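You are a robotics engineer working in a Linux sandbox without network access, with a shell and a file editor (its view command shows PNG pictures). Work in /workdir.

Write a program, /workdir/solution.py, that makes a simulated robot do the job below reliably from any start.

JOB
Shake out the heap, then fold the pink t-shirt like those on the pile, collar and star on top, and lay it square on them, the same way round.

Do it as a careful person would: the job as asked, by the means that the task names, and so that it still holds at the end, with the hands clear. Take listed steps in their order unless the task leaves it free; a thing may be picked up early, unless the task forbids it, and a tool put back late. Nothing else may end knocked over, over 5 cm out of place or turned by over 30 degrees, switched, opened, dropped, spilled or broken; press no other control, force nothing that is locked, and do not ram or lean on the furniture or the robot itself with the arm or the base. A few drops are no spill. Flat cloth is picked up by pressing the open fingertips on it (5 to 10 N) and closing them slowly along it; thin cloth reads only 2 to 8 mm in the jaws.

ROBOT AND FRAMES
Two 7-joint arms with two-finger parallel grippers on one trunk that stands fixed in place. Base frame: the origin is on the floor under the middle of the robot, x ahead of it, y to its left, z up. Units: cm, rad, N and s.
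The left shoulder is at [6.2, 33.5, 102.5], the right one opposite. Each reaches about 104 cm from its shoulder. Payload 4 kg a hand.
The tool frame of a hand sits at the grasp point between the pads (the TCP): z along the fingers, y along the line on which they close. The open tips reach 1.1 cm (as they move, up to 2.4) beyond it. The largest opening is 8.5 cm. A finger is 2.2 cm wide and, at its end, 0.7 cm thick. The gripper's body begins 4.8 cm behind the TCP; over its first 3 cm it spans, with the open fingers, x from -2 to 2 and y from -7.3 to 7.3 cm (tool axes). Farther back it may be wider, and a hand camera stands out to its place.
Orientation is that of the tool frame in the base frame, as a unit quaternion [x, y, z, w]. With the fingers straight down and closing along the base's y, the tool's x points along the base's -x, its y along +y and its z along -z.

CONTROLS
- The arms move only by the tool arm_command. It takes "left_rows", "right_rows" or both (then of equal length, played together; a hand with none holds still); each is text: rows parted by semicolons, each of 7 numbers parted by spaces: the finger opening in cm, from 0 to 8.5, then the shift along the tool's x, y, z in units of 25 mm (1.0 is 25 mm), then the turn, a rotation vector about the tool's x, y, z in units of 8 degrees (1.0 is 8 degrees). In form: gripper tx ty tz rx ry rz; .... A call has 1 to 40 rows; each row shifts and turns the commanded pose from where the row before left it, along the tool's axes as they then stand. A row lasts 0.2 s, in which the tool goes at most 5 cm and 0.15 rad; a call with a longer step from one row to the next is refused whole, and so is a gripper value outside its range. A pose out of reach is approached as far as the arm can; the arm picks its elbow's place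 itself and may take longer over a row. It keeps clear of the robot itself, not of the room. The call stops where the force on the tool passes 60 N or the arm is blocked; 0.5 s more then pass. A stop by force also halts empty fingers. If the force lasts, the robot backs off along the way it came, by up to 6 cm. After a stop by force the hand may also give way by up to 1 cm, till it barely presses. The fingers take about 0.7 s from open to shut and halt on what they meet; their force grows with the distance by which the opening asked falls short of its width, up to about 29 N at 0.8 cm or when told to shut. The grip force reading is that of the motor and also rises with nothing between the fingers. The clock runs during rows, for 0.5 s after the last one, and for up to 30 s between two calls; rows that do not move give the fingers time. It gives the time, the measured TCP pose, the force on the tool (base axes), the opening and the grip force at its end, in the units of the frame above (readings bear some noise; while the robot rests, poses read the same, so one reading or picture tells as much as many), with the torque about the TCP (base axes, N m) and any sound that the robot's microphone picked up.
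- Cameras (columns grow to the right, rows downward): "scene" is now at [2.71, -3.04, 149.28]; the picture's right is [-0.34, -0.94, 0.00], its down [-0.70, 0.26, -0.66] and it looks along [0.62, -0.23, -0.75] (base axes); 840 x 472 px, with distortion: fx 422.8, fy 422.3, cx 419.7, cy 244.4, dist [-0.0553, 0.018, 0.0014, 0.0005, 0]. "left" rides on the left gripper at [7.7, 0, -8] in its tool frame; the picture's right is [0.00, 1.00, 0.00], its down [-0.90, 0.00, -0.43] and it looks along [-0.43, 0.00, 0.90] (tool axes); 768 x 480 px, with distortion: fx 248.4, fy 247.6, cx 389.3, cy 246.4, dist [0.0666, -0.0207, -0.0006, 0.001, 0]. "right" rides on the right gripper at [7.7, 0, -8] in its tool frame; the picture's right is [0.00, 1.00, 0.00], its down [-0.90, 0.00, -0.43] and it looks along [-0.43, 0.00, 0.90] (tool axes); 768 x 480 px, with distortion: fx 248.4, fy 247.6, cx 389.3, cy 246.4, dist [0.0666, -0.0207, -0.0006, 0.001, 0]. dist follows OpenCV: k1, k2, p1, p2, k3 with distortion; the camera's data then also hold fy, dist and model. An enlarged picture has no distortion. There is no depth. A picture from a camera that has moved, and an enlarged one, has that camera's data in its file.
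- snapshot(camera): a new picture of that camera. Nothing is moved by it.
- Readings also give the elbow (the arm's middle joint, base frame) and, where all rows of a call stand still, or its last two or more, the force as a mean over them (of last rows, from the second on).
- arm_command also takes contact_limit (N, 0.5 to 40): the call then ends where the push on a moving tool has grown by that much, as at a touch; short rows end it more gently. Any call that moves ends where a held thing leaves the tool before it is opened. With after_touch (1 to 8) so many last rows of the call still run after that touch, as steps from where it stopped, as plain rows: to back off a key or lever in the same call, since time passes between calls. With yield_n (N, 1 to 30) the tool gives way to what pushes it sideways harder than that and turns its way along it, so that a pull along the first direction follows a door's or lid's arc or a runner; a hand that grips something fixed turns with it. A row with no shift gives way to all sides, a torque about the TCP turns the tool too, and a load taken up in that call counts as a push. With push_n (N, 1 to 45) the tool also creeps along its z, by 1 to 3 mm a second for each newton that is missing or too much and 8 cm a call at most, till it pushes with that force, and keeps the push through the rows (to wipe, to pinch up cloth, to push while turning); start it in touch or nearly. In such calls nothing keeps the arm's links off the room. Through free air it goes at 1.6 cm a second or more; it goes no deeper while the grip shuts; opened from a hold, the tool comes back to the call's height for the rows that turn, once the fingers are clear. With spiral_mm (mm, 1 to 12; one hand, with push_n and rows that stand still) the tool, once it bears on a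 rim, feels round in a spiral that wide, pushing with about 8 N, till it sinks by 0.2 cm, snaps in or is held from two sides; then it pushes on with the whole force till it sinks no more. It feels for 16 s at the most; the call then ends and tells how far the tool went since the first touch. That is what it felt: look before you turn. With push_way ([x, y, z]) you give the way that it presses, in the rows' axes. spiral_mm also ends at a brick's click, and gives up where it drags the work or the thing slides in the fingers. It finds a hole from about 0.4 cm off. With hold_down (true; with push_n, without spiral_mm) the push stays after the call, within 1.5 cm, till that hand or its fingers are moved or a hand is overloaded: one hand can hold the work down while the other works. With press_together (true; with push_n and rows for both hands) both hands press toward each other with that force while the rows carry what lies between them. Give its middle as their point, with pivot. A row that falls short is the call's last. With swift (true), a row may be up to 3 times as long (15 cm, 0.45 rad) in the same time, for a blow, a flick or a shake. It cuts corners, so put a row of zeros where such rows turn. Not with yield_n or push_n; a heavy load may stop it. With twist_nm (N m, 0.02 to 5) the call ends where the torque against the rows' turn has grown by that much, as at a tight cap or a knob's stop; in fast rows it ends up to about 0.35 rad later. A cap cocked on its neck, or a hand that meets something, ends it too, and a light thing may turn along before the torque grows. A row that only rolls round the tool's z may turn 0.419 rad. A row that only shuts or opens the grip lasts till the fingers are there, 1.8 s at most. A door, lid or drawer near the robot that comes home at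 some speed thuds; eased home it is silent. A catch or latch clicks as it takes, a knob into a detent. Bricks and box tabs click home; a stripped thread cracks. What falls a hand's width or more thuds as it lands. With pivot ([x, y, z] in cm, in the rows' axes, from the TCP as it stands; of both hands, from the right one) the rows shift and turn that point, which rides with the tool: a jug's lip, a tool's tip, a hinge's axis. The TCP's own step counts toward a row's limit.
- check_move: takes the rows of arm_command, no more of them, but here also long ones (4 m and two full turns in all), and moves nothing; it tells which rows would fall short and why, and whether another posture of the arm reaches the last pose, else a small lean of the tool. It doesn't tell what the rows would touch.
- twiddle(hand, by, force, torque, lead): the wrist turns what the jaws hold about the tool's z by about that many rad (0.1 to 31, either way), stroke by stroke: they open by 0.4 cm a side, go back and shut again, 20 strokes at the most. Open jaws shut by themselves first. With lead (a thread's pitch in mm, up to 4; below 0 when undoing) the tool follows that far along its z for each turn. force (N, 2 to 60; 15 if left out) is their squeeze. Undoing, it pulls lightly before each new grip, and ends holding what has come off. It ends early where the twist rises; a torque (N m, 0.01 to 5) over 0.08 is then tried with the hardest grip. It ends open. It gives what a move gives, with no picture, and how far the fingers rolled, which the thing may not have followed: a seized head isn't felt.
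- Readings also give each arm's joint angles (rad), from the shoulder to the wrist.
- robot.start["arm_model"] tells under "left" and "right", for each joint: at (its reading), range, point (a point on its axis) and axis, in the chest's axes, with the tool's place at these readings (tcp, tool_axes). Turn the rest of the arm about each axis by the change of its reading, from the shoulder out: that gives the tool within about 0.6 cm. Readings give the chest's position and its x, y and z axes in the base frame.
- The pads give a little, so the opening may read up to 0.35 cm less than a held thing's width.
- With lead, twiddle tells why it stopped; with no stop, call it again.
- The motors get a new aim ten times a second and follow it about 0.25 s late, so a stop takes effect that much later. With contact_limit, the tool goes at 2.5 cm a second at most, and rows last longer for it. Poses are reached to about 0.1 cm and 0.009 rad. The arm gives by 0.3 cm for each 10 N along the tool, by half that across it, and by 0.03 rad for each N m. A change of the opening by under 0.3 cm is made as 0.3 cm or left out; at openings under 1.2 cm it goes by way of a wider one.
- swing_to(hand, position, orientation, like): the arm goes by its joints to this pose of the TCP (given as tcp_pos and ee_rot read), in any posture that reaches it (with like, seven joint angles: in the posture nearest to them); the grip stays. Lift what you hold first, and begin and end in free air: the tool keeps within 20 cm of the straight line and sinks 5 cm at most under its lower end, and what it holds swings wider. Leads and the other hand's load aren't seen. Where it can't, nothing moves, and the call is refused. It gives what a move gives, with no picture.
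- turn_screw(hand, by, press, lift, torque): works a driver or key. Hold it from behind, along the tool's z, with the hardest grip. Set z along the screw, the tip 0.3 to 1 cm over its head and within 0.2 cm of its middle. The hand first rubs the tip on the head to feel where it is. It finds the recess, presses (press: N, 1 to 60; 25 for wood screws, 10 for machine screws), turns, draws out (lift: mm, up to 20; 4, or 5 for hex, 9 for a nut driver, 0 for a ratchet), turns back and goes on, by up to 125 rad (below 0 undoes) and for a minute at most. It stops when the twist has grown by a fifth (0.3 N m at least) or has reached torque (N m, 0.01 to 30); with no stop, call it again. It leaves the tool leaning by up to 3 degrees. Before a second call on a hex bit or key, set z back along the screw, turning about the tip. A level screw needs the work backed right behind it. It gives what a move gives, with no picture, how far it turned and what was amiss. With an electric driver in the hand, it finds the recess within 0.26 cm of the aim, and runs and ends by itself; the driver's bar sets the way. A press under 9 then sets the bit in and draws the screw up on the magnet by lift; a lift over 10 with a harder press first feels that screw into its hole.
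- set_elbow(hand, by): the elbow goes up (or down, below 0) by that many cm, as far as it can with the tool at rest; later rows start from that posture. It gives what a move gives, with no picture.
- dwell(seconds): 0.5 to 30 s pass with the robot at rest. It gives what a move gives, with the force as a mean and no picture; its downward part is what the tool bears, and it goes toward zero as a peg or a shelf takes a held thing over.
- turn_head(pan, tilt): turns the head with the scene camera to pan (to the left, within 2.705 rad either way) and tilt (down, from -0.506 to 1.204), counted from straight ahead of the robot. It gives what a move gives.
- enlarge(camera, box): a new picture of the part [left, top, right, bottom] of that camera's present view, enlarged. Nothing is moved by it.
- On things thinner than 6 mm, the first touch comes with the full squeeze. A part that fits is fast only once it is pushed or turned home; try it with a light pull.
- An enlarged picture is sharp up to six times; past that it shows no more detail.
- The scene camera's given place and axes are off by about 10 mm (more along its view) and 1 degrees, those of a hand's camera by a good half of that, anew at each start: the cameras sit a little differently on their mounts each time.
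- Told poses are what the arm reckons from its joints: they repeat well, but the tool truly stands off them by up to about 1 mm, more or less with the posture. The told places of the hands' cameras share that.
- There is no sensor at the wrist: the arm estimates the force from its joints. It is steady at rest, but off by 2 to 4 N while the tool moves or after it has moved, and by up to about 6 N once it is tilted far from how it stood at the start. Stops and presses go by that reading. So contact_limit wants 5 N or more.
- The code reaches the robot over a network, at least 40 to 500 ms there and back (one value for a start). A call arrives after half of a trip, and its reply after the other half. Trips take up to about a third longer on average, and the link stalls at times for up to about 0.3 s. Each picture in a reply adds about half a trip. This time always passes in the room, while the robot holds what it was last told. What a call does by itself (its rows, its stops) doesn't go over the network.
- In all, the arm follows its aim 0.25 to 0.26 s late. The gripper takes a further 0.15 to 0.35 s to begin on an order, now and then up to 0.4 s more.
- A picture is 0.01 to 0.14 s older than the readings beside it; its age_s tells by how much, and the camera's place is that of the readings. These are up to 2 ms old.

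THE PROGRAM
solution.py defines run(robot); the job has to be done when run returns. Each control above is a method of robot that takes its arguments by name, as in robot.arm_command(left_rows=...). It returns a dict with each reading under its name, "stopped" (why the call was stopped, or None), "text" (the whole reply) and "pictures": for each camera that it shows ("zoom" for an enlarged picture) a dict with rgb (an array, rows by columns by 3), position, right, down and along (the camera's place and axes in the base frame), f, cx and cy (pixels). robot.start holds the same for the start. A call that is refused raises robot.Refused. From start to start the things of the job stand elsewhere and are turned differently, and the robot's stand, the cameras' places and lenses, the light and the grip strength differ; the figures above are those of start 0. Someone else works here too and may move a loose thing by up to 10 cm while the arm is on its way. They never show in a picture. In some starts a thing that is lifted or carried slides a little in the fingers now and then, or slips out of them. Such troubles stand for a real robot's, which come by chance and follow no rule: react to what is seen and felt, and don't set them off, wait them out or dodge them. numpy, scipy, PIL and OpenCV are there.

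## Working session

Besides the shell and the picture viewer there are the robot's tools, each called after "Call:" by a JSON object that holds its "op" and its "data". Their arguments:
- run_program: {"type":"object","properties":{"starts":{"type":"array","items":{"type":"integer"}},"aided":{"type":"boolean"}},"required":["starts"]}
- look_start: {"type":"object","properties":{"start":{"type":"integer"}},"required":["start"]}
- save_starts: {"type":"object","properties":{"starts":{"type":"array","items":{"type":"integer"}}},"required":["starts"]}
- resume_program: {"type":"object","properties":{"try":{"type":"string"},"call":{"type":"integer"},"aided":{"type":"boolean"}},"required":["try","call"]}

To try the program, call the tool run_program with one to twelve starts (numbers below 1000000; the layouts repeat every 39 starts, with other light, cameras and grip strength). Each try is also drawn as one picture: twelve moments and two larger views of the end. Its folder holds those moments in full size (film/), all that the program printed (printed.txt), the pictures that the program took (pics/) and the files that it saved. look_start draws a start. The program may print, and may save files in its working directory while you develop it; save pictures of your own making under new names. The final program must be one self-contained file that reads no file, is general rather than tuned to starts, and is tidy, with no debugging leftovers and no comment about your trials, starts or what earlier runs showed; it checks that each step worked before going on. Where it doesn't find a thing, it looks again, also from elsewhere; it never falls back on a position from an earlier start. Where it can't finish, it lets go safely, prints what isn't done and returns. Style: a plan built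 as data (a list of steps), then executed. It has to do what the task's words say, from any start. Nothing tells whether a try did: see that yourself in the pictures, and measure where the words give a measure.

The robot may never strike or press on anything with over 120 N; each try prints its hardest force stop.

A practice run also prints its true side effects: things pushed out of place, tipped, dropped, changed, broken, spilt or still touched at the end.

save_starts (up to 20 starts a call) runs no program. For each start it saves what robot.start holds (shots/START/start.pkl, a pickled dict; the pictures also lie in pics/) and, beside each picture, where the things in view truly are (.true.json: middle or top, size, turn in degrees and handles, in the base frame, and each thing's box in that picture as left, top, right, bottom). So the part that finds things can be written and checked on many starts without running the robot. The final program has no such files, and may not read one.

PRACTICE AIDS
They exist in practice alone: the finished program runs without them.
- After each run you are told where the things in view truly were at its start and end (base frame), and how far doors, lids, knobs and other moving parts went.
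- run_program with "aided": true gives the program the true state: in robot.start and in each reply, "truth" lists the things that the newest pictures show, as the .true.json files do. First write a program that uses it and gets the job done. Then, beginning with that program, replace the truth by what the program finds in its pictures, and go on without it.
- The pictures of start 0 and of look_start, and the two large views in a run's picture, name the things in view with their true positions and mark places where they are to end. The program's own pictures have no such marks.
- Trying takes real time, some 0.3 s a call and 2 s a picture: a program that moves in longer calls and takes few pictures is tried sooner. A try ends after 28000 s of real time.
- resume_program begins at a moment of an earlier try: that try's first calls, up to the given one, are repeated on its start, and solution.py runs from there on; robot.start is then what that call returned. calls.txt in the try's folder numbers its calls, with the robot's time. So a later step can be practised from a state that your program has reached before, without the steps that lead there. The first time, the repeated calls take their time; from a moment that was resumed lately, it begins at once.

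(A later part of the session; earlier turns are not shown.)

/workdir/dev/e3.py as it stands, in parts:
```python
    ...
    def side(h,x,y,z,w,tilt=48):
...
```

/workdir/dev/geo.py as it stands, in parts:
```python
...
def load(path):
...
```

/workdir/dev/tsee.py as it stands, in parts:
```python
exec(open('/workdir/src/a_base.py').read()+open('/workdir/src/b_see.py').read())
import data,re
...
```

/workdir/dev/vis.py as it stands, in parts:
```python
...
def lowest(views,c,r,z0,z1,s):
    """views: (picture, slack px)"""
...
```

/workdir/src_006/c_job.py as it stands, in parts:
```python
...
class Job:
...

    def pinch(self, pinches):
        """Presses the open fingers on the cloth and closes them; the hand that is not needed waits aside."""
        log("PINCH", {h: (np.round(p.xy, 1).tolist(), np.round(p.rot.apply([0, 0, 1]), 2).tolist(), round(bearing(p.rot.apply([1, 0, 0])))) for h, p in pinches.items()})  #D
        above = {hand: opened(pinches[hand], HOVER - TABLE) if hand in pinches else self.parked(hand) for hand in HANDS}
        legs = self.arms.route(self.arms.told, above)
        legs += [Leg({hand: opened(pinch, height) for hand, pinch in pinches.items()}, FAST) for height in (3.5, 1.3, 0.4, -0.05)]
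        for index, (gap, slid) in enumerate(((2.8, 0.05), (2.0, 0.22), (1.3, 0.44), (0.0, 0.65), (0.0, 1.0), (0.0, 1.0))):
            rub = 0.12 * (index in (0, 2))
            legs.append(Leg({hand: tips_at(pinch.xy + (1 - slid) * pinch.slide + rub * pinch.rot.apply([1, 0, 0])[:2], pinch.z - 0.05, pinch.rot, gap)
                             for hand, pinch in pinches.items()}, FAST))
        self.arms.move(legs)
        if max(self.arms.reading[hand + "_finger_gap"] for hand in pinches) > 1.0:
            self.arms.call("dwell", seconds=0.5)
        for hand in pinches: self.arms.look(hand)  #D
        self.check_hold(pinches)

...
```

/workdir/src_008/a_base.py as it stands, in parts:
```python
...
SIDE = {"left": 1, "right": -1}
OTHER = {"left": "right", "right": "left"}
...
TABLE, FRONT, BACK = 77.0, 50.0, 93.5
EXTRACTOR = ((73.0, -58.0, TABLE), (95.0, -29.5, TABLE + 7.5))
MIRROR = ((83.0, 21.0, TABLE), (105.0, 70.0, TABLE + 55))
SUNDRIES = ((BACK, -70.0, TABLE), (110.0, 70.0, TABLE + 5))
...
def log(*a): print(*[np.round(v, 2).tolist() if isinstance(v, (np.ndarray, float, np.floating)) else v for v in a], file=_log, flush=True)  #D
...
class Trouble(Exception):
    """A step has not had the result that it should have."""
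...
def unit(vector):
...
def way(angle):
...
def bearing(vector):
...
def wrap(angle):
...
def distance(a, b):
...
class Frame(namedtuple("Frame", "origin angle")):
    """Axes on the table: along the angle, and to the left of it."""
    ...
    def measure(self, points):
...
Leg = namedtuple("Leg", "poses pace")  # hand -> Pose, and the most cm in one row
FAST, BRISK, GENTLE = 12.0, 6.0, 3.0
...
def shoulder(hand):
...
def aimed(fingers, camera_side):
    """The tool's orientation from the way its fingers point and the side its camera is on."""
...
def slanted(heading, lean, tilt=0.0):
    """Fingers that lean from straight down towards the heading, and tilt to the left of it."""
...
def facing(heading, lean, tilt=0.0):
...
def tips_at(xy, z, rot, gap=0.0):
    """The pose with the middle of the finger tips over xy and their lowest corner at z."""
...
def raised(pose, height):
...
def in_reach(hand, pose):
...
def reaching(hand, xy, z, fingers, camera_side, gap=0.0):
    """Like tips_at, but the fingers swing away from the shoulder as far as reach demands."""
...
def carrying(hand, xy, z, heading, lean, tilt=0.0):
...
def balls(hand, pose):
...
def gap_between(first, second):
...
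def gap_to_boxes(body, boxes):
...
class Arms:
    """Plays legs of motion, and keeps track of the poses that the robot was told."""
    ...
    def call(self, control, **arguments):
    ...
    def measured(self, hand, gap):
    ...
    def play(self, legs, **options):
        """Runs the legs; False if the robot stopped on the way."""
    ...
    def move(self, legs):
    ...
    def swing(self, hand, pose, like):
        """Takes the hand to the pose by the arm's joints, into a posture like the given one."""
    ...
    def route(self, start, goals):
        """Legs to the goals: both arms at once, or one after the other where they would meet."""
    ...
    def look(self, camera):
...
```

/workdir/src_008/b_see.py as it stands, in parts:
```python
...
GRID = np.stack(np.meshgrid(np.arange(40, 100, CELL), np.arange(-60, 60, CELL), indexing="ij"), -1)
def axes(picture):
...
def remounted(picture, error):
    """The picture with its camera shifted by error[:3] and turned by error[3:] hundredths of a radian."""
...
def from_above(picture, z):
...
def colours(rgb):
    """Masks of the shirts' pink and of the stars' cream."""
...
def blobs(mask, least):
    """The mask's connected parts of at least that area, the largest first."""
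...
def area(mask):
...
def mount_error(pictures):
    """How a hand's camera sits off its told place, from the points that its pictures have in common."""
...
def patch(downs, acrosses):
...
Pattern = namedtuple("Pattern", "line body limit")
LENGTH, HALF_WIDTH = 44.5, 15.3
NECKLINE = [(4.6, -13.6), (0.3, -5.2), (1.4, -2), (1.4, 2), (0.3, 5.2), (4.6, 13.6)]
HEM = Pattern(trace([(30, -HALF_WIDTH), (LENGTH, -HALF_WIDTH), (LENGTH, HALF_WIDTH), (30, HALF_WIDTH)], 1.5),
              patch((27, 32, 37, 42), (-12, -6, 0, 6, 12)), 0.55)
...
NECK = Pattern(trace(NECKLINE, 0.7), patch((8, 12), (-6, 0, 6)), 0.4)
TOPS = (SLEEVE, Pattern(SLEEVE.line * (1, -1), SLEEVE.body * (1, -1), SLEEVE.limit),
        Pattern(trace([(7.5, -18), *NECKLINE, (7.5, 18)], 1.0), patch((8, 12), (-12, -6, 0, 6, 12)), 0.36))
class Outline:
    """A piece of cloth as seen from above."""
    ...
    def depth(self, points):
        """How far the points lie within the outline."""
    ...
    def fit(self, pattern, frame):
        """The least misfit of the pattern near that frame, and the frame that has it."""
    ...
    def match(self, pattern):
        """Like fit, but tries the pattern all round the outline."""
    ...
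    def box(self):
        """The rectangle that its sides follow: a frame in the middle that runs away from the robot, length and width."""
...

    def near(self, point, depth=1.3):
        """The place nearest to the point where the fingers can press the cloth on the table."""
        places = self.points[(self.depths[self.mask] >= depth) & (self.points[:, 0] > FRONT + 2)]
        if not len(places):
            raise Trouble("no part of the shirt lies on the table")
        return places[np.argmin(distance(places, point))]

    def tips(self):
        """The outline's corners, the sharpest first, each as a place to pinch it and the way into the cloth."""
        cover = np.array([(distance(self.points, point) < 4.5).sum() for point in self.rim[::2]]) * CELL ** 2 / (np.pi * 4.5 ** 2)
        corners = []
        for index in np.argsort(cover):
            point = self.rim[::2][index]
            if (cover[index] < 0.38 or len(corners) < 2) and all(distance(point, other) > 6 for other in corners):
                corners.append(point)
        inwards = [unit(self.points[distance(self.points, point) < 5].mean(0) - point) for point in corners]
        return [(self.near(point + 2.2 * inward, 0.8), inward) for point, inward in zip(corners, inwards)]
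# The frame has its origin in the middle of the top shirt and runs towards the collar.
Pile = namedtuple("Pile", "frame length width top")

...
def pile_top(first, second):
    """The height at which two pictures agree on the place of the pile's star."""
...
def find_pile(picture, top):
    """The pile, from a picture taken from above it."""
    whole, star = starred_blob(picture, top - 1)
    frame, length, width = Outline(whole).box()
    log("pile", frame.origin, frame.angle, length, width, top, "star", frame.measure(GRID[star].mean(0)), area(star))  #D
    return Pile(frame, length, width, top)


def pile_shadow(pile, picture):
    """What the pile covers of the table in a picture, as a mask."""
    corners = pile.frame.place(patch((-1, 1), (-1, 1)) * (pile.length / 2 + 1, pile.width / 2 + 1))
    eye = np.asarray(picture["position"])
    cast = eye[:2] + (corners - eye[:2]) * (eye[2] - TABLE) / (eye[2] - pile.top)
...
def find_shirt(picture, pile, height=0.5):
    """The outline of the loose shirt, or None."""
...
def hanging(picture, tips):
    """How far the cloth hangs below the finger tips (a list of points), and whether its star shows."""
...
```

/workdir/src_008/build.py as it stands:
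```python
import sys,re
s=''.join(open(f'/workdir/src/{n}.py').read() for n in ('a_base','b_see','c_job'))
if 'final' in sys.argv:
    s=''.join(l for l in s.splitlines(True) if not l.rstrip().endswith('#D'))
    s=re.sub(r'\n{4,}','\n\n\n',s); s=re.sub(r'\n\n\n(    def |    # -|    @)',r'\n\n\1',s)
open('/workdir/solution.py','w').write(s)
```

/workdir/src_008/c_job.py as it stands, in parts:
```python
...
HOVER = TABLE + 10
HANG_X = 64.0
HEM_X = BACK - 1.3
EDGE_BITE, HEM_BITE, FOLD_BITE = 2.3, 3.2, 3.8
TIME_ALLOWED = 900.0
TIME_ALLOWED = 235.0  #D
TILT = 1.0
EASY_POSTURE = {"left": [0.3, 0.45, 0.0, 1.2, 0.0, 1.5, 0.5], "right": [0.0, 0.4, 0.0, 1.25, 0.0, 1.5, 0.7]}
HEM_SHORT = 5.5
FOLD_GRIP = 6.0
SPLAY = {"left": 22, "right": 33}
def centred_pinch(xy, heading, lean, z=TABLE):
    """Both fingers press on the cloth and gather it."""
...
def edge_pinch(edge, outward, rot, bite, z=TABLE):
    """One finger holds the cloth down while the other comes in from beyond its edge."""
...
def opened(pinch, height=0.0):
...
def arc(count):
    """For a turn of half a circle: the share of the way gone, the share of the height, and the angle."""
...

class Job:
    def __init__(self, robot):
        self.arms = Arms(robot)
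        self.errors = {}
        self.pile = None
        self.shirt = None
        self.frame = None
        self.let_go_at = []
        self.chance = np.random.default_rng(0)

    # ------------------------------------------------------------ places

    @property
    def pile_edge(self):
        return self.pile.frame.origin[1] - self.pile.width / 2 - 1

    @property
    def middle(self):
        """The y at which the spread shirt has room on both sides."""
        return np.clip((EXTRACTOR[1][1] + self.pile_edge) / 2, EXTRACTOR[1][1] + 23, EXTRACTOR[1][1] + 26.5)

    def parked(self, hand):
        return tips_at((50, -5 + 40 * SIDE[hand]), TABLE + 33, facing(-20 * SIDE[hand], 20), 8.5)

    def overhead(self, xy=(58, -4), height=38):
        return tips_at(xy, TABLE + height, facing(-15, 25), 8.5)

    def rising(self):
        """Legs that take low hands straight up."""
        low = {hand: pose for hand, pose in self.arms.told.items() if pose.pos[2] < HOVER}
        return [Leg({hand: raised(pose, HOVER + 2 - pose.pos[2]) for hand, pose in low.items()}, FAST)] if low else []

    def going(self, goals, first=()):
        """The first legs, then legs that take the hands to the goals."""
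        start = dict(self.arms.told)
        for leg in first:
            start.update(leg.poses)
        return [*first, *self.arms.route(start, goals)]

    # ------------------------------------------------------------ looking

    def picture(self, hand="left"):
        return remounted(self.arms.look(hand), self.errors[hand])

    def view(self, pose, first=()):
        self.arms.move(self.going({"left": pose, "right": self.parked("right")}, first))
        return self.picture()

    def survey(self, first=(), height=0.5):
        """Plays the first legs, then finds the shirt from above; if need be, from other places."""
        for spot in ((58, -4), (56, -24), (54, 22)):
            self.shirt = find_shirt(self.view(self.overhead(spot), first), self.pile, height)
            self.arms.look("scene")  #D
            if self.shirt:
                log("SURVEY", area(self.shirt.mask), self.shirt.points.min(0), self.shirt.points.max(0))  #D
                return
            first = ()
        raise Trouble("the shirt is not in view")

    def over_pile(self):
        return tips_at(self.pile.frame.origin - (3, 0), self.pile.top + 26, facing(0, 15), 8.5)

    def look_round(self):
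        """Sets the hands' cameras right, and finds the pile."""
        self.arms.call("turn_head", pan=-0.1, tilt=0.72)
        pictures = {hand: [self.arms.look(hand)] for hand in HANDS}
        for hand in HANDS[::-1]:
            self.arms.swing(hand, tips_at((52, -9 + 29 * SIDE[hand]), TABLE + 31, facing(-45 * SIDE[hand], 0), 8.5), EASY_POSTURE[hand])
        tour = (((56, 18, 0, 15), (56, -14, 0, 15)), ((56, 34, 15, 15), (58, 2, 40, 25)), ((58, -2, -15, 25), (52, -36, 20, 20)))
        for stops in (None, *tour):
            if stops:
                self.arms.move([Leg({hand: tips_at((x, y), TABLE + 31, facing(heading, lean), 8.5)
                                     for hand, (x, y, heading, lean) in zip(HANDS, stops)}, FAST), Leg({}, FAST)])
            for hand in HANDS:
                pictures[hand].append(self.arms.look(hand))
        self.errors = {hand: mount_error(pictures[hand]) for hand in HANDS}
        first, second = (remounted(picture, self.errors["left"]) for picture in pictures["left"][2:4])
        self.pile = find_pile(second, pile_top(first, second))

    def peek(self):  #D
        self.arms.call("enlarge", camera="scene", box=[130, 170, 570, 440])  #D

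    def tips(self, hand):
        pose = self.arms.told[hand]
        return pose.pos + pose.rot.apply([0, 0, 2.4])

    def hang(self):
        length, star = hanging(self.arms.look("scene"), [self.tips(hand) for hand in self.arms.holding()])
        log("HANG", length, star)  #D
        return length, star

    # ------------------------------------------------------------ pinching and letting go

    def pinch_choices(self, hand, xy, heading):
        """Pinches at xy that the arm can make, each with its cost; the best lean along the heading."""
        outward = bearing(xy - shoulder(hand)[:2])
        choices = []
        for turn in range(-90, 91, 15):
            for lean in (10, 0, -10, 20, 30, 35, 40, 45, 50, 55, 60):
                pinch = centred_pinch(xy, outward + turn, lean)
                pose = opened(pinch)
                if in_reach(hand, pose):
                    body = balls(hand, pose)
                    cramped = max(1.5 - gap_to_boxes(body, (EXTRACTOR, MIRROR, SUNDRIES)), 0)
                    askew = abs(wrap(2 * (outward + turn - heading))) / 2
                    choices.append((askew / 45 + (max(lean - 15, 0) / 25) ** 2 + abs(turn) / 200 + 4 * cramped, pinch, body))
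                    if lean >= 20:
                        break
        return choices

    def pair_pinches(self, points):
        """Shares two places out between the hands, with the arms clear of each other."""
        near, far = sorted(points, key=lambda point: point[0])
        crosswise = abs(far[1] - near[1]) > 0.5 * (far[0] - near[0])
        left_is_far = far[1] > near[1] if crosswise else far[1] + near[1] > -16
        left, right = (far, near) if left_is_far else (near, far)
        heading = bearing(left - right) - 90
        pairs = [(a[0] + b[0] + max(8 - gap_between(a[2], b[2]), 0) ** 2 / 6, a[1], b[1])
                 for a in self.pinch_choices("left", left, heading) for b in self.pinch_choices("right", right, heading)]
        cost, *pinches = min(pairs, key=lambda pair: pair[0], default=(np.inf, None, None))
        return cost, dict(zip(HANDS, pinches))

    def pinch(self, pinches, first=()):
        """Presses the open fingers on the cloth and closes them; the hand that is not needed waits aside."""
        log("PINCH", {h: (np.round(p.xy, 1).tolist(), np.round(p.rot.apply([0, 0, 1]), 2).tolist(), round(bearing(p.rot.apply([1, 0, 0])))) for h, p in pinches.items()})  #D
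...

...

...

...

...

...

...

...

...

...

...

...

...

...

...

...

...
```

View /workdir/view/a.png

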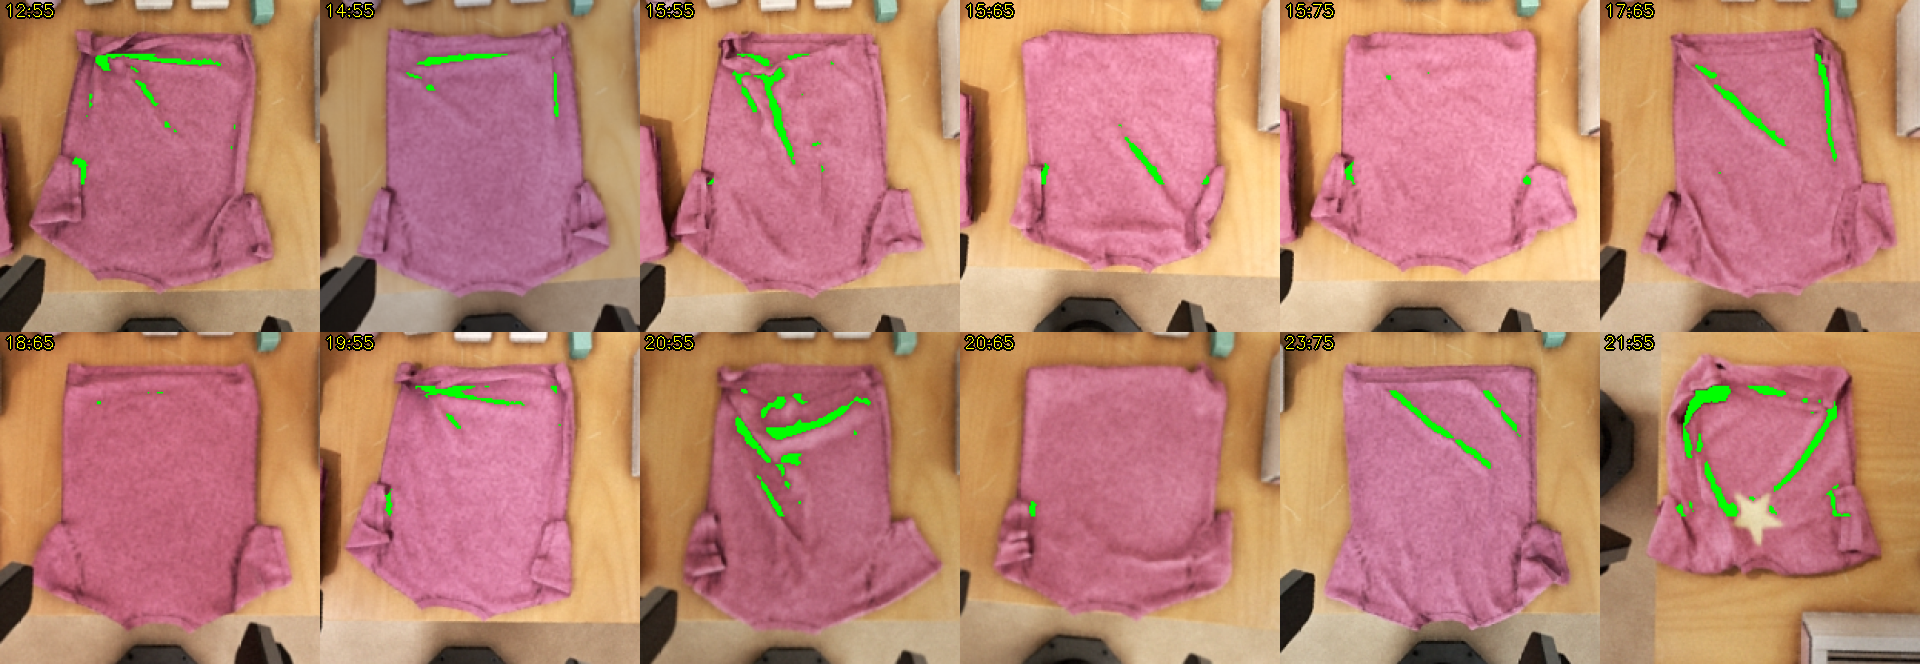

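```bash
cd /workdir; python - <<'E'
p='src/b_see.py'; s=open(p).read()
def rep(a,b):
    global s
    assert s.count(a)==1,a
    s=s.replace(a,b)
rep('''    def near(self, point, depth=1.3):
        """The place nearest to the point where the fingers can press the cloth on the table."""
        places = self.points[(self.depths[self.mask] >= depth) & (self.points[:, 0] > FRONT + 2)]
        if not len(places):
            raise Trouble("no part of the shirt lies on the table")
        return places[np.argmin(distance(places, point))]
''','''    def near(self, point, depth=1.3):
        """The place nearest to the point where the fingers can press the cloth on the table."""
        places = self.points[(self.depths[self.mask] >= depth) & (self.points[:, 0] > FRONT + 2)]
        if not len(places):
            raise Trouble("no part of the shirt lies on the table")
        return places[np.argmin(distance(places, point))]

    def corner(self, point, inward):
        """The place to pinch the corner that lies about at the point."""
        close = distance(self.rim, point) < distance(self.rim, point).min() + 4
        return self.near(self.rim[close][np.argmin(self.rim[close] @ inward)] + 2.0 * inward, 1.0)

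    def straight(self, first, second):
        """Whether an edge of the cloth runs along the line between two pinching places."""
        return abs(self.depth(np.linspace(first, second, 15)) - 1.2).max() < 1.5
''')
rep('''Pile = namedtuple("Pile", "frame length width top")''','''Pile = namedtuple("Pile", "frame length width top star rim")''')
rep('''    frame, length, width = Outline(whole).box()
''','''    outline = Outline(whole)
    frame, length, width = outline.box()
''')
rep('''    return Pile(frame, length, width, top)


def pile_shadow(pile, picture):
    """What the pile covers of the table in a picture, as a mask."""
    corners = pile.frame.place(patch((-1, 1), (-1, 1)) * (pile.length / 2 + 1, pile.width / 2 + 1))
''','''    return Pile(frame, length, width, top, GRID[star].mean(0), outline.rim)


def pile_corners(pile, margin=0.0):
    return pile.frame.place(patch((-1, 1), (-1, 1)) * (pile.length / 2 + margin, pile.width / 2 + margin))


def stacked_neatly(before, after):
    """Whether the pile has grown by a shirt that lies like the one below it, with nothing sticking out."""
    edges = abs(before.frame.measure(pile_corners(after)) - before.frame.measure(pile_corners(before))).max()
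    size = max(abs(after.length - before.length), abs(after.width - before.width))
    along, across = after.frame.measure(after.rim).T
    sticks_out = max(abs(across).max() - after.width / 2, -along.min() - after.length / 2, along.max() - after.length / 2 - COLLAR_TIPS)
    star = abs(before.frame.measure(after.star) - before.frame.measure(before.star))
    log("NEAT? rise", after.top - before.top, "edges", edges, "size", after.length - before.length, after.width - before.width, "sticks", sticks_out, "star", before.frame.measure(after.star) - before.frame.measure(before.star), "centre", before.frame.measure(after.frame.origin), "turn", after.frame.angle - before.frame.angle)  #D
    return 1.0 < after.top - before.top < 4.6 and edges < 2.3 and size < 2.3 and sticks_out < 1.4 and star[0] < 2.3 and star[1] < 1.8


def pile_shadow(pile, picture):
    """What the pile covers of the table in a picture, as a mask."""
    corners = pile_corners(pile, 1.0)
''')
rep('''LENGTH, HALF_WIDTH = 44.5, 15.3''','''LENGTH, HALF_WIDTH, COLLAR_TIPS = 44.5, 15.3, 1.0''')
open(p,'w').write(s)

p='src/c_job.py'; s=open(p).read()
head=s[:s.index('class Job:')]
head=head.replace('''TIME_ALLOWED = 900.0
TIME_ALLOWED = 235.0  #D
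''','''TIME_ALLOWED = 1000.0
TIME_ALLOWED = 265.0  #D
''').replace("HEM_SHORT = 5.5\n","")
body='''class Job:
    def __init__(self, robot):
        self.arms = Arms(robot)
        self.errors = {}  # hand -> how its camera sits off its told place
        self.pile = None
        self.seen = None  # the newest picture of the table from above
        self.shirt = None  # the shirt's outline in it
        self.frame = None  # from the collar to the hem of the spread shirt
        self.let_go_at = []
        self.holds = []  # how the shirt was held up so far
        self.stacked = False
        self.chance = np.random.default_rng(0)

    def attempt(self, action):
        """Carries the action out; after a mishap, lets go of the shirt and looks at it anew."""
        for _ in range(4):
            try:
                return action(self)
            except (Trouble, self.arms.robot.Refused) as trouble:
                print("Setback:", trouble)
                log("TROUBLE", trouble); self.peek()  #D
                action = Job.let_go

    # ------------------------------------------------------------ places

    @property
    def pile_edge(self):
        return pile_corners(self.pile)[:, 1].min() - 0.5

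    @property
    def middle(self):
        """The y at which the spread shirt has room on both sides."""
        return np.clip((EXTRACTOR[1][1] + self.pile_edge) / 2, EXTRACTOR[1][1] + 22.5, EXTRACTOR[1][1] + 26.5)

    @property
    def lane(self):
        """The line on which the shirt is spread; it slants where a sleeve would come too close to the pile."""
        angle = np.clip(1.7 * (self.middle + 25 - self.pile_edge), 0, 6)
        return Frame(np.array([HEM_X - angle / 4, self.middle]) - HEM_X * way(angle), angle)

    @property
    def fold(self):
        """How far from the middle line the sides are folded."""
        return self.pile.width / 2 - 0.7

    def parked(self, hand):
        return tips_at((50, -5 + 40 * SIDE[hand]), TABLE + 33, facing(-20 * SIDE[hand], 20), 8.5)

    def rising(self):
        """Legs that take low hands straight up."""
        low = {hand: pose for hand, pose in self.arms.told.items() if pose.pos[2] < HOVER + 3}
        return [Leg({hand: raised(pose, HOVER + 6 - pose.pos[2]) for hand, pose in low.items()}, FAST)] if low else []

    def going(self, goals, first=()):
        """The first legs, then legs that take the hands to the goals."""
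        start = dict(self.arms.told)
        for leg in first:
            start.update(leg.poses)
        return [*first, *self.arms.route(start, goals)]

    # ------------------------------------------------------------ looking

    def picture(self, hand="left"):
        return remounted(self.arms.look(hand), self.errors[hand])

    def view(self, pose, first=()):
        self.arms.move(self.going({"left": pose, "right": self.parked("right")}, first))
        return self.picture()

    def survey(self, first=()):
        """Plays the first legs, then looks for the shirt from above; if need be, from other places."""
        self.shirt = None
        for spot in ((58, -4), (56, -24), (54, 22)):
            self.seen = self.view(tips_at(spot, TABLE + 38, facing(-15, 25), 8.5), first)
            self.arms.look("scene")  #D
            if self.outline(0.5):
                log("SURVEY", area(self.shirt.mask), self.shirt.points.min(0), self.shirt.points.max(0))  #D
                return
            first = ()

    def outline(self, height):
        """Takes the shirt's outline from the newest survey, with its edges that high over the table."""
        self.shirt = find_shirt(self.seen, self.pile, height)
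        return self.shirt

    def look_round(self):
        """Sets the hands' cameras right, and finds the pile and the heap."""
        self.arms.call("turn_head", pan=-0.1, tilt=0.72)
        pictures = {hand: [self.arms.look(hand)] for hand in HANDS}
        for hand in HANDS[::-1]:
            self.arms.swing(hand, tips_at((52, -9 + 29 * SIDE[hand]), TABLE + 31, facing(-45 * SIDE[hand], 0), 8.5), EASY_POSTURE[hand])
        tour = (((56, 18, 0, 15), (56, -14, 0, 15)), ((56, 34, 15, 15), (58, 2, 40, 25)), ((58, -2, -15, 25), (52, -36, 20, 20)))
        for stops in (None, *tour):
            if stops:
                self.arms.move([Leg({hand: tips_at((x, y), TABLE + 31, facing(heading, lean), 8.5)
                                     for hand, (x, y, heading, lean) in zip(HANDS, stops)}, FAST), Leg({}, FAST)])
            for hand in HANDS:
                pictures[hand].append(self.arms.look(hand))
        self.errors = {hand: mount_error(pictures[hand]) for hand in HANDS}
        first, second = (remounted(picture, self.errors["left"]) for picture in pictures["left"][2:4])
        self.pile = find_pile(second, pile_top(first, second))
        self.survey()

    def measure_pile(self, first=()):
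        """Plays the first legs, then measures the pile as it now is; None if no star shows on it."""
        beside, above = (self.view(tips_at(self.pile.frame.origin - (3, aside), self.pile.top + 27, facing(0, 15), 8.5), legs)
                         for aside, legs in ((14, first), (0, ())))
        try:
            return find_pile(above, pile_top(beside, above))
        except Trouble:
            return None

    def peek(self):  #D
        self.arms.call("enlarge", camera="scene", box=[130, 170, 570, 440])  #D

    def tips(self, hand):
        pose = self.arms.told[hand]
        return pose.pos + pose.rot.apply([0, 0, 2.4])

    def hang(self):
        length, star = hanging(self.arms.look("scene"), [self.tips(hand) for hand in self.arms.holding()])
        log("HANG", length, star)  #D
        return length, star

    # ------------------------------------------------------------ pinching and letting go

    def pinch_choices(self, hand, xy, heading):
        """Pinches at xy that the arm can make, each with its cost; the best face along the heading."""
        outward, corners = bearing(xy - shoulder(hand)[:2]), pile_corners(self.pile)
        boxes = (EXTRACTOR, MIRROR, SUNDRIES, (np.r_[corners.min(0), TABLE], np.r_[corners.max(0), self.pile.top]))
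        choices = []
        for turn in range(-135, 136, 15):
            for lean in (10, 0, -10, 20, 30, 35, 40, 45, 50, 55, 60):
                pinch = centred_pinch(xy, outward + turn, lean)
                pose = opened(pinch)
                if in_reach(hand, pose):
                    body = balls(hand, pose)
                    room = gap_to_boxes(body, boxes)
                    if room > 0.4 and abs(outward + turn) < 115:
                        askew = abs(outward + turn - heading)
                        choices.append(((askew / 55) ** 2 + (max(lean - 15, 0) / 25) ** 2 + abs(turn) / 200 + 2 * max(1.5 - room, 0), pinch, body))
                    if lean >= 20:
                        break
        return choices

    def pair_pinches(self, points):
        """Shares two places out between the hands, with the arms clear of each other and the cloth not to be twisted."""
        near, far = sorted(points, key=lambda point: point[0])
        crosswise = abs(far[1] - near[1]) > 0.5 * (far[0] - near[0])
        left_is_far = far[1] > near[1] if crosswise else far[1] + near[1] > -16
        left, right = (far, near) if left_is_far else (near, far)
        heading = wrap(bearing(left - right) - 90)
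        lefts, rights = (sorted(self.pinch_choices(hand, xy, heading - 5 * SIDE[hand]), key=lambda choice: choice[0])[:30]
                         for hand, xy in zip(HANDS, (left, right)))
        pairs = [(a[0] + b[0] + max(8 - gap_between(a[2], b[2]), 0) ** 2 / 3, a[1], b[1]) for a in lefts for b in rights]
        cost, *pinches = min(pairs, key=lambda pair: pair[0], default=(np.inf, None, None))
        return cost, dict(zip(HANDS, pinches))

    def pinch(self, pinches, hover=HOVER):
        """Presses the open fingers on the cloth and closes them; the hand that is not needed waits aside."""
        log("PINCH", {h: (np.round(p.xy, 1).tolist(), np.round(p.rot.apply([0, 0, 1]), 2).tolist(), round(bearing(p.rot.apply([1, 0, 0])))) for h, p in pinches.items()})  #D
        legs = self.going({hand: opened(pinches[hand], HOVER - TABLE) if hand in pinches else self.parked(hand) for hand in HANDS})
        legs += [Leg({hand: opened(pinch, height) for hand, pinch in pinches.items()}, FAST) for height in (3.5, 1.3, 0.4, -0.05)]
        widest = max(pinch.gap for pinch in pinches.values())
        gaps = np.r_[np.linspace(widest, 1.3, round(widest / 0.9)), 0, 0, 0]
        for index, (before, gap) in enumerate(zip(gaps, gaps[1:])):
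            slid, rub = max(1 - before / widest, 0.05), 0.12 * (index in (0, 2))
            legs.append(Leg({hand: tips_at(pinch.xy + (1 - slid) * pinch.slide + rub * pinch.rot.apply([1, 0, 0])[:2], pinch.z - 0.05, pinch.rot, gap)
                             for hand, pinch in pinches.items()}, FAST))
        self.arms.move(legs)
        if max(self.arms.reading[hand + "_finger_gap"] for hand in pinches) > 1.0:
            self.arms.call("dwell", seconds=0.5)
        for hand in pinches: self.arms.look(hand)  #D
        self.check_hold(pinches)

    def check_hold(self, hands):
        if set(hands) - set(self.arms.holding()):
            raise Trouble("a hand has no cloth in it")

    def releasing(self, poses, sweeps=None, gap=3.5):
        """Legs that open the hands where they are, stroke the cloth by the sweeps, and rise."""
        self.let_go_at = [(pose.pos + pose.rot.apply([0, 0, 2.4]))[:2] for pose in poses.values()]
        spread = {hand: raised(pose, gap / 2 * abs(pose.rot.apply([0, 1, 0])[2]) + 0.15)._replace(gap=gap) for hand, pose in poses.items()}
        legs = [Leg({}, FAST), Leg(spread, FAST), Leg({}, FAST), Leg({}, FAST), Leg({}, FAST)]
        if sweeps:
            spread = {hand: pose._replace(pos=pose.pos + np.r_[sweeps[hand], 0.3]) for hand, pose in spread.items()}
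            legs.append(Leg(spread, 1.5))
        return legs + [Leg({hand: raised(pose, height) for hand, pose in spread.items()}, FAST) for height in (2.5, 11)]

    def lay(self, legs, sweeps=None):
        """Plays the legs, lets go at their end and looks at the shirt."""
        ends = {}
        for leg in legs:
            ends.update(leg.poses)
        self.survey(legs + self.releasing(ends, sweeps))

    def let_go(self):
        """Lays down whatever the hands hold, opens them and looks at the shirt."""
        if not self.pile:
            return
        holding = self.arms.holding()
        low = all(self.tips(hand)[2] < TABLE + 8 and self.tips(hand)[0] > FRONT for hand in holding)
        if len(holding) == 1 and not low:
            return self.shake_and_trail(holding[0])
        if holding and not low:
            return self.lay_backwards(max(distance(*(self.tips(hand) for hand in HANDS)), 14), 30)
        shut = {hand: pose for hand, pose in self.arms.told.items() if pose.gap < 2}
        self.survey(self.releasing(shut) if shut else self.rising())

    # ------------------------------------------------------------ shaking out and spreading

    def shake_and_trail(self, hand):
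        """Shakes the shirt from one hand, and trails it out along the table."""
        other, start = OTHER[hand], self.pile_edge - 9

        def at(y, height, lean=35):
            return Leg({hand: carrying(hand, (62, y), TABLE + height, -25 * SIDE[hand], lean)}, FAST)

        aside = tips_at((46, -5 + 46 * SIDE[other]), TABLE + 33, facing(-20 * SIDE[other], 20), 8.5)
        free = {other: raised(self.arms.told[other], max(HOVER + 2 - self.arms.told[other].pos[2], 0))._replace(gap=4.0)}
        lift = max(TABLE + 14 - self.tips(hand)[2], 0)
        legs = [Leg({hand: raised(self.arms.told[hand], lift / 4)}, FAST), Leg({hand: raised(self.arms.told[hand], lift), **free}, FAST)]
        legs.append(Leg({**at(-8, 50).poses, other: aside}, FAST))
        self.arms.move(legs + [at(-8, height) for height in (38, 50, 38, 50)] + [Leg({}, FAST)] * 2)
        self.check_hold([hand])
        self.holds.append("one hand")
        length = np.clip(self.hang()[0], 24, 48)
        end = max(start - length, -40 if hand == "right" else -28)
        stops = ((start, length + 1, 35), (start - 1, length - 3, 35), ((start + end) / 2, length / 2 - 3, 15), (end + 3, 3, 5), (end, 0.6, 5))
        self.lay([at(*stop)._replace(pace=8.0) for stop in stops])

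    def shake_out(self):
        """Lifts the heap by its top and shakes it; then again by the corner that hung lowest."""
        if not self.shirt:
            return self.fetch()
        if self.holds:
            return self.shake_by_corner()
        heap = self.outline(4.0)
        self.pinch({"right": centred_pinch(heap.near(heap.points.mean(0) + self.chance.uniform(-1, 1, 2)), 20, 0, TABLE + 2.8)})
        self.shake_and_trail("right")

    def shaken_out(self):
        return len(self.holds) >= 2

    def fetch(self):
        """Looks again for a shirt that was not seen on the table, and takes it off the pile if it lies there."""
        self.survey()
        if not self.shirt:
            pile = self.measure_pile()
            if pile and pile.top < self.pile.top + 1:
                raise Trouble("the shirt is not in view")
            self.pinch({"left": centred_pinch(self.pile.frame.origin - (3, 0), 0, 0, self.pile.top + 0.8)})
            self.shake_and_trail("left")

    def shake_by_corner(self):
        """Lifts the shirt by the corner farthest from where it was held, and shakes it."""
        held = np.mean(self.let_go_at, axis=0) if self.let_go_at else self.shirt.points.mean(0)
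        places = [*self.shirt.tips(), (self.shirt.near(self.shirt.points.mean(0)), way(0))]
        choices = [(cost - distance(xy, held) / 5 + 2 * (hand == "left") + self.chance.uniform(0, 0.5), hand, pinch) for xy, inward in places
                   for hand in HANDS for cost, pinch, _ in self.pinch_choices(hand, xy, wrap(2 * bearing(inward)) / 2)]
        if not choices:
            raise Trouble("the shirt is out of reach")
        _, hand, pinch = min(choices, key=lambda choice: choice[0])
        self.pinch({hand: pinch})
        self.shake_and_trail(hand)

    def abreast(self, span, x, height, lean, pace=FAST, lane=None):
        """A leg to where the hands hold the shirt side by side."""
        lane = lane or Frame(np.array([0, min(self.middle, MIRROR[0][1] - 8.5 - span / 2)]), 0)
        for lean in range(lean, 80, 2):
            poses = {hand: tips_at(lane.place((x, SIDE[hand] * span / 2)), TABLE + height, facing(lane.angle - 15 * SIDE[hand], lean)) for hand in HANDS}
            if all(in_reach(hand, pose) for hand, pose in poses.items()):
                break
        return Leg(poses, pace)

    def hold_up(self, pinches, slack, widest, height):
        """Lifts the shirt with both hands, draws it taut and shakes it. Gives its span, its length and whether the star shows."""
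        self.pinch(pinches)
        lifts = [Leg({hand: raised(self.arms.told[hand], lift) for hand in HANDS}, FAST) for lift in (3, 12)]
        self.arms.move(lifts + [self.abreast(slack, HANG_X, height, 25, 10.0)] + [Leg({}, FAST)])
        self.check_hold(HANDS)
        self.arms.play([self.abreast(widest, HANG_X, height, 25, 1.0)], contact_limit=5)
        span = self.tips("left")[1] - self.tips("right")[1] - 1.0
        log("SPAN", span)  #D
        shake = [self.abreast(span - 1, HANG_X, height + step, 25) for step in (-8, 3, -8)]
        self.arms.move(shake + [self.abreast(span, HANG_X, height, 25)] + [Leg({}, FAST)] * 2)
        self.check_hold(HANDS)
        return span, *self.hang()

    def lay_backwards(self, span, length):
        """Lays the hanging shirt down towards the robot."""
        near = FRONT + (4.5 if length > 33 else 8)
        far = min(BACK - 3, near + length + 7)
        stops = ((far, length + 2, 25), (far, length, 25), (far - 3, length - 3.5, 25), ((far + near) / 2, length / 2 - 2, 25), (near + 1.5, 2, 5), (near, 0.4, 5))
        self.lay([self.abreast(span, *stop, BRISK) for stop in stops])

    def lay_forwards(self, span):
        """Lowers the shirt in front of the table and draws it over the edge, so that it comes to lie smooth."""
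        stops = ((FRONT - 7, 45, 10), (FRONT - 7, 16, 0), (FRONT + 5, 9, 0), (HEM_X - 10, 3, 10), (HEM_X - 2.5, 1, 20), (HEM_X - 2, 0.3, 20))
        self.lay([self.abreast(span, *stop, BRISK + 1, self.lane) for stop in stops])

    def lay_sideways(self, span, length, by_hem):
        """Lays the shirt down a quarter turned, with the hem to the left, so that the hands can change sides."""
        left_end = min(self.pile_edge - 7, 8.0)
        start, end = (-20.0, left_end) if by_hem else (left_end, -20.0)

        def at(y, height, turned=1.0):
            line = way(90 + 90 * turned) * span / 2
            centre = np.array([HANG_X + turned * (FRONT + 5 + span / 2 - HANG_X), y])
            lean = np.interp(height, (10, 40), (0, 25))
            return Leg({"left": carrying("left", centre + line, TABLE + height, -15 + 45 * turned, lean, np.interp(y, (-26, 8), (-35, -15)) * turned),
                        "right": carrying("right", centre - line, TABLE + height, 15 + 25 * turned, 25)}, 8.0)

        way_on = np.sign(end - start)
        legs = [at((self.middle + start) / 2, length + 4, 0.5), at(start, length + 2)]
        if by_hem:
            legs += [at(start - 6, length - 6), at(start - 6, 22), at((start + end) / 2, 9)]
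        else:
            legs += [at(start, length), at(start + 3 * way_on, length - 3.5), at(end, length - abs(end - start) - 2)]
        self.lay(legs + [at(end, 2.5), at(end, 0.5)])

    def hem_pinches(self):
        """Pinches of the hem's corners, if the hem shows; one that is hemmed in is taken farther along the hem."""
        misfit, frame = self.shirt.match(HEM)
        just_held = self.holds[-1] == "hem" and abs(frame.angle) < 15
        if misfit < (2.2 if just_held else 1.1):
            corners = [self.shirt.corner(frame.place((LENGTH, side * HALF_WIDTH)), unit(-1.2 * frame.along - side * frame.across)) for side in (1, -1)]
            corners.sort(key=lambda corner: corner[1])
            for inset in (0, 2.5, 5):
                cost, pinches = self.pair_pinches([corners[0] + inset * unit(corners[1] - corners[0]), corners[1]])
                log("HEM", misfit, inset, cost)  #D
                if cost < HIGHEST_COST:
                    return pinches

    def shoulder_pinches(self):
        """Pinches of the shoulders, if the top edge shows."""
        misfit, frame = min((self.shirt.match(pattern) for pattern in TOPS), key=lambda match: match[0])
        if misfit < 1:
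            cost, pinches = self.pair_pinches([self.shirt.near(frame.place((6.9, side * 15.0))) for side in (1, -1)])
            log("TOP", misfit, cost)  #D
            if cost < HIGHEST_COST:
                return pinches

    def corner_pinches(self):
        """Pinches of the two ends of a trailed shirt, or of two neighbouring corners of a half open one."""
        wanted = 60 if self.holds[-1] == "one hand" else 2 * HALF_WIDTH
        choices = []
        for points in itertools.combinations([xy for xy, _ in self.shirt.tips()], 2):
            apart = distance(*points)
            repeated = len(self.let_go_at) == 2 and all(distance(self.let_go_at, point).min() < 6 for point in points)
            if apart > 24 and not repeated:
                cost, pinches = self.pair_pinches(points)
                like_hem = wanted < 60 and apart < 31 and self.shirt.straight(*points)
                if cost < HIGHEST_COST:
                    choices.append((abs(apart - wanted) - 4 * like_hem + cost / 2 + self.chance.uniform(0, 2 + len(self.holds) / 2), pinches))
        return min(choices, key=lambda choice: choice[0], default=(0, None))[1]

    def spread(self):
        """Takes the shirt by the best two places that show, and lays it down more open than it was."""
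        if not self.shirt:
            return self.fetch()
        self.outline(0.5)
        if self.holds[-3:] != ["hem"] * 3 and (pinches := self.hem_pinches()):
            span, _, star = self.hold_up(pinches, 21, 30, 46)
            self.holds.append("hem")
            return self.lay_sideways(span, LENGTH - 2, True) if star else self.lay_forwards(span)
        if self.holds[-2:] != ["shoulders"] * 2 and (pinches := self.shoulder_pinches()):
            span, _, star = self.hold_up(pinches, 23, 34, 43)
            self.holds.append("shoulders")
            return self.lay_backwards(span, LENGTH - 6.5) if star else self.lay_sideways(span, LENGTH - 6.5, False)
        if self.holds[-4:] != ["corners"] * 4 and (pinches := self.corner_pinches()):
            apart = distance(pinches["left"].xy, pinches["right"].xy)
            log("PAIR", apart)  #D
            span, length, star = self.hold_up(pinches, apart - 4, min(apart + 12, 54), 38 if apart > 33 else 46)
            by_hem = span < 30 and length > 37
            self.holds.append("hem" if by_hem else "corners")
            if by_hem:
                return self.lay_sideways(span, LENGTH - 2, True) if star else self.lay_forwards(span)
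            return self.lay_backwards(span, np.clip(length, 18, 38))
        log("SINGLE")  #D
        self.shake_by_corner()

    def lies_flat(self):
        """Whether the shirt lies open, smooth and face down, with the hem at the back; notes its frame."""
        if not self.outline(0.5) or self.shirt.star or area(self.shirt.mask) < 900:
            return False
        misfit, frame = self.shirt.match(HEM)
        neck_misfit, neck = self.shirt.fit(NECK, frame)
        hem = frame.place((LENGTH, 0))
        self.frame = Frame(neck.origin, bearing(hem - neck.origin))
        off = self.lane.measure(hem) - (HEM_X, 0)
        downs, acrosses = self.frame.measure(self.shirt.points).T
        narrowest = min(sum(self.half_widths((22, 30, 37, 41), side) for side in (1, -1)))
        log("FLAT?", misfit, "neck", neck_misfit, "off", off, self.frame.angle - self.lane.angle, "long", distance(hem, neck.origin), "top", downs.min(), "sleeves", acrosses.min(), acrosses.max(), "narrowest", narrowest)  #D
        return (misfit < 1.1 and neck_misfit < 1.2 and distance(hem, neck.origin) > LENGTH - 2.6 and downs.min() > -2
                and narrowest > 2 * HALF_WIDTH - 1.8 and min(acrosses.max(), -acrosses.min()) > HALF_WIDTH + 2.2
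                and abs(off[0]) < 3 and -1.8 < off[1] < 3.5 and abs(self.frame.angle - self.lane.angle) < 8)

    # ------------------------------------------------------------ folding

    def side_edge(self, down, side):
        """The place on the shirt's left (1) or right (-1) edge at that distance from the collar."""
        inner, outward = self.frame.place((down, 0)), side * self.frame.across
        return inner + self.shirt.edge(inner, outward) * outward

    def half_widths(self, downs, side):
        return np.array([side * self.frame.measure(self.side_edge(down, side))[1] for down in downs])

    def far_end(self, across=0.0):
        """How far from the collar the cloth ends."""
        return np.median([15 + self.shirt.edge(self.frame.place((15, across + step)), self.frame.along) for step in (-2, 0, 2)])

    def turned_in(self, hands):
        """Whether the shirt is in its place with the hem's corners turned in, and the whole side of these hands."""
        if not self.outline(1.0) or self.shirt.star:
            return False
        end = self.far_end()
        collar = [10 - self.shirt.edge(self.frame.place((10, across)), -self.frame.along) for across in (-4, 4)]
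        right = end > LENGTH - 4 and max(np.abs(collar)) < 3.2
        for hand in HANDS:
            downs = np.linspace(6, end - 3, 12)
            excess = self.half_widths(downs, SIDE[hand]) - self.fold
            log("EDGES", hand, np.round(excess, 1), end, np.round(collar, 1))  #D
            right &= -3.5 < excess[-1] < 1.6
            if hand in hands:
                right &= excess.max() < 2.0 and excess[downs < 23].min() > -1.5
            else:
                right &= excess[downs < 20].max() > 6
        return right

    def side_pinch(self, hand, edge, splay, bite=EDGE_BITE):
        """A pinch of the edge on the hand's own side; the fingers lean no more than reach demands."""
        heading = self.frame.angle - SIDE[hand] * splay
        for lean in range(0, 65, 2):
            pinch = edge_pinch(edge, SIDE[hand] * way(heading + 90), facing(heading, lean, -SIDE[hand] * TILT), bite)
            if in_reach(hand, opened(pinch)):
                break
        return pinch

    def held_at(self, hand, pinch, across, height, tilt, short):
        """The pose that holds the pinched cloth at that distance from the middle line and so much nearer to the collar."""
        place = self.frame.place((self.frame.measure(pinch.xy)[0] - short, SIDE[hand] * across))
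        fingers = pinch.rot.apply([0, 0, 1]) - SIDE[hand] * np.tan(np.radians(tilt)) * np.r_[self.frame.across, 0]
        return reaching(hand, place, TABLE + height, fingers, pinch.rot.apply([1, 0, 0]))

    def turning_in(self, hand, pinch, fold, height, tilt, short):
        """Legs that carry a pinched edge over the fold line, and how far from the middle line they end."""
        radius = SIDE[hand] * self.frame.measure(pinch.xy)[1] - fold
        return [Leg({hand: self.held_at(hand, pinch, fold + radius * (1 - 2 * share), height * share + (0.55 * radius + 0.5) * rise,
                                        tilt * share, short * share)}, 4.5) for share, rise, _ in arc(6)], fold - radius

    def fold_corners(self):
        """Turns the two corners of the hem in, one after the other."""
        self.outline(0.5)
        pinches = {hand: self.side_pinch(hand, self.side_edge(self.far_end(12 * SIDE[hand]) - 2.0, SIDE[hand]), 4) for hand in HANDS}
        self.pinch(pinches)
        legs = []
        for hand, height in (("right", 0.9), ("left", 1.2)):
            legs += self.turning_in(hand, pinches[hand], self.fold - 1.5, height, 14, 1.2)[0]
            legs += self.releasing(legs[-1].poses, {hand: -1.5 * SIDE[hand] * self.frame.across})
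            legs.append(Leg({hand: opened(pinches[hand], 15)}, FAST))
        self.survey(legs)

    def flap_edge(self, hand):
        """How far from the middle line the side that the hand is turning in is folded."""
        pink, _ = colours(from_above(self.picture(hand), TABLE + 1.1))
        flaps = blobs(pink, 20)
        if not flaps:
            raise Trouble("the fold is not in view")
        flap, starts = Outline(flaps[0]), self.frame.place(patch((11, 13, 15, 17), (3 * SIDE[hand],)))
        log("EDGE", np.array([round(3 + flap.edge(self.frame.place((d, 3 * SIDE[hand])), SIDE[hand] * self.frame.across), 1) for d in range(7, 24, 2)]))  #D
        return 3 + np.median([flap.edge(start, SIDE[hand] * self.frame.across) for start in starts])

    def fold_side(self, hand, height):
        """Folds a side of the shirt over its back by the sleeve, till the fold is seen to lie right."""
        downs, acrosses = self.frame.measure(self.outline(0.5).points).T
        out = np.where(downs < 24, SIDE[hand] * acrosses, 0)
        edge = self.side_edge(downs[out > out.max() - 3].mean(), SIDE[hand])
        edge[1] = min(edge[1], self.pile_edge - 2)
        pinch = self.side_pinch(hand, edge, 0)
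        self.pinch({hand: pinch})
        legs, across = self.turning_in(hand, pinch, self.fold - 0.3, height + 1.8, 0, 1.0)
        self.arms.move(legs)
        for _ in range(3):
            self.check_hold([hand])
            excess = self.flap_edge(hand) - self.fold
            log("FLAP", hand, across, excess)  #D
            if excess < 0.4:
                break
            across -= 1.7 * min(excess, 2.5)
            self.arms.move([Leg({hand: self.held_at(hand, pinch, across, height + 1.8, 0, 1.0)}, GENTLE)])
        self.lay([Leg({hand: self.held_at(hand, pinch, across, height, 0, 1.0)}, GENTLE)])

    def fold_hem(self):
        """Lays the hem half of the strip on the collar half."""
        self.outline(1.0)
        frame, grip = self.frame, min(self.far_end(5 * side) for side in (1, -1)) - 2.4
        edges = {hand: self.side_edge(grip, SIDE[hand]) for hand in HANDS}
        bite = np.clip((distance(*edges.values()) - 10.5) / 2, 2.0, HEM_BITE)
        pinches = {hand: self.side_pinch(hand, edges[hand], 20, bite) for hand in HANDS}
        self.pinch(pinches)
        short = np.clip(2 * (self.pile.length + COLLAR_TIPS) + FOLD_ROUND - self.far_end(), 3, 7)
        run, half = grip - short - 2.4, distance(pinches["left"].xy, pinches["right"].xy) / 2 + 0.7

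        def at(share, height, pitch):
            ahead = np.r_[np.cos(pitch) * frame.along, np.sin(pitch)]
            return Leg({hand: reaching(hand, frame.place((grip - share * run, SIDE[hand] * half)), TABLE + height,
                                       slanted(frame.angle, 28 * (1 - share), -SIDE[hand] * (14 + 16 * share + 20 * np.sin(pitch))), ahead)
                        for hand in HANDS}, 5.0)

        legs = [Leg({hand: raised(self.arms.told[hand], 1) for hand in HANDS}, FAST)]
        legs += [at(share, 2.4 * share + 8 * rise ** 0.8, np.interp(share, (0, 0.15, 0.5, 0.85, 1), np.radians((10, 60, 120, 143, 145))))
                 for share, rise, _ in arc(12)]
        self.lay(legs, {hand: 1.0 * SIDE[hand] * frame.across for hand in HANDS})

    def bundled(self):
        """Whether the shirt is folded to about the size of those on the pile."""
        if not self.outline(2.5) or self.shirt.star:
            return False
        frame, length, width = self.shirt.box()
        log("BUNDLE", self.frame.measure(frame.origin), frame.angle - self.frame.angle, length - self.pile.length, width - self.pile.width, area(self.shirt.mask) / (length * width), self.far_end())  #D
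        return (abs(length - self.pile.length) < 2.3 and -2.3 < width - self.pile.width < 3 and abs(frame.angle - self.frame.angle) < 8
                and abs(area(self.shirt.mask) / (length * width) - 0.97) < 0.08)

    def stack(self):
        """Lifts the shirt by its fold and lays it on the pile collar first, which turns the star up."""
        self.outline(2.5)
        frame = self.frame
        middle = frame.measure(self.shirt.box()[0].origin)[1]
        ends = [self.far_end(middle + side * FOLD_GRIP) for side in (1, -1)]
        drop = np.mean(ends) - FOLD_BITE
        self.pile = pile = self.measure_pile() or self.pile

        def grip(hand, axes, pitch):
            inward = np.r_[-SIDE[hand] * axes.across, 0]
            down = np.r_[np.sin(np.radians(pitch)) * axes.along, -np.cos(np.radians(pitch))]
            return aimed(down + np.tan(np.radians(SPLAY[hand])) * inward, -inward)

        def at(axes, along, across, height, pace=4.5):
            """Fingers that pitch forward for reach throw the hanging cloth ahead, so they stay back by as much."""
            throw = np.interp(height - pile.top, (2, 10), (0, 2.5))
            for pitch in range(0, 86, 2):
                poses = {hand: tips_at(axes.place((along - throw * np.sin(np.radians(share * pitch)), across + SIDE[hand] * FOLD_GRIP)),
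                                       height, grip(hand, axes, share * pitch)) for hand, share in zip(HANDS, (0.6, 1))}
                if all(in_reach(hand, pose) for hand, pose in poses.items()):
                    break
            return Leg(poses, pace)

        self.pinch({hand: edge_pinch(frame.place((end, middle + SIDE[hand] * FOLD_GRIP)), frame.along, grip(hand, frame, 0), end - drop, TABLE + 0.2)
                    for hand, end in zip(HANDS, ends)})
        last = (FOLD_BITE - drop) / 2 + 0.3
        first = min(last + drop - 0.5, MIRROR[0][0] - 5 - pile.frame.origin[0])
        high = pile.top + drop + 3
        self.arms.move([at(frame, drop, middle, TABLE + 3), at(frame, drop - 3, middle, TABLE + 12), at(frame, drop - 7, middle, high),
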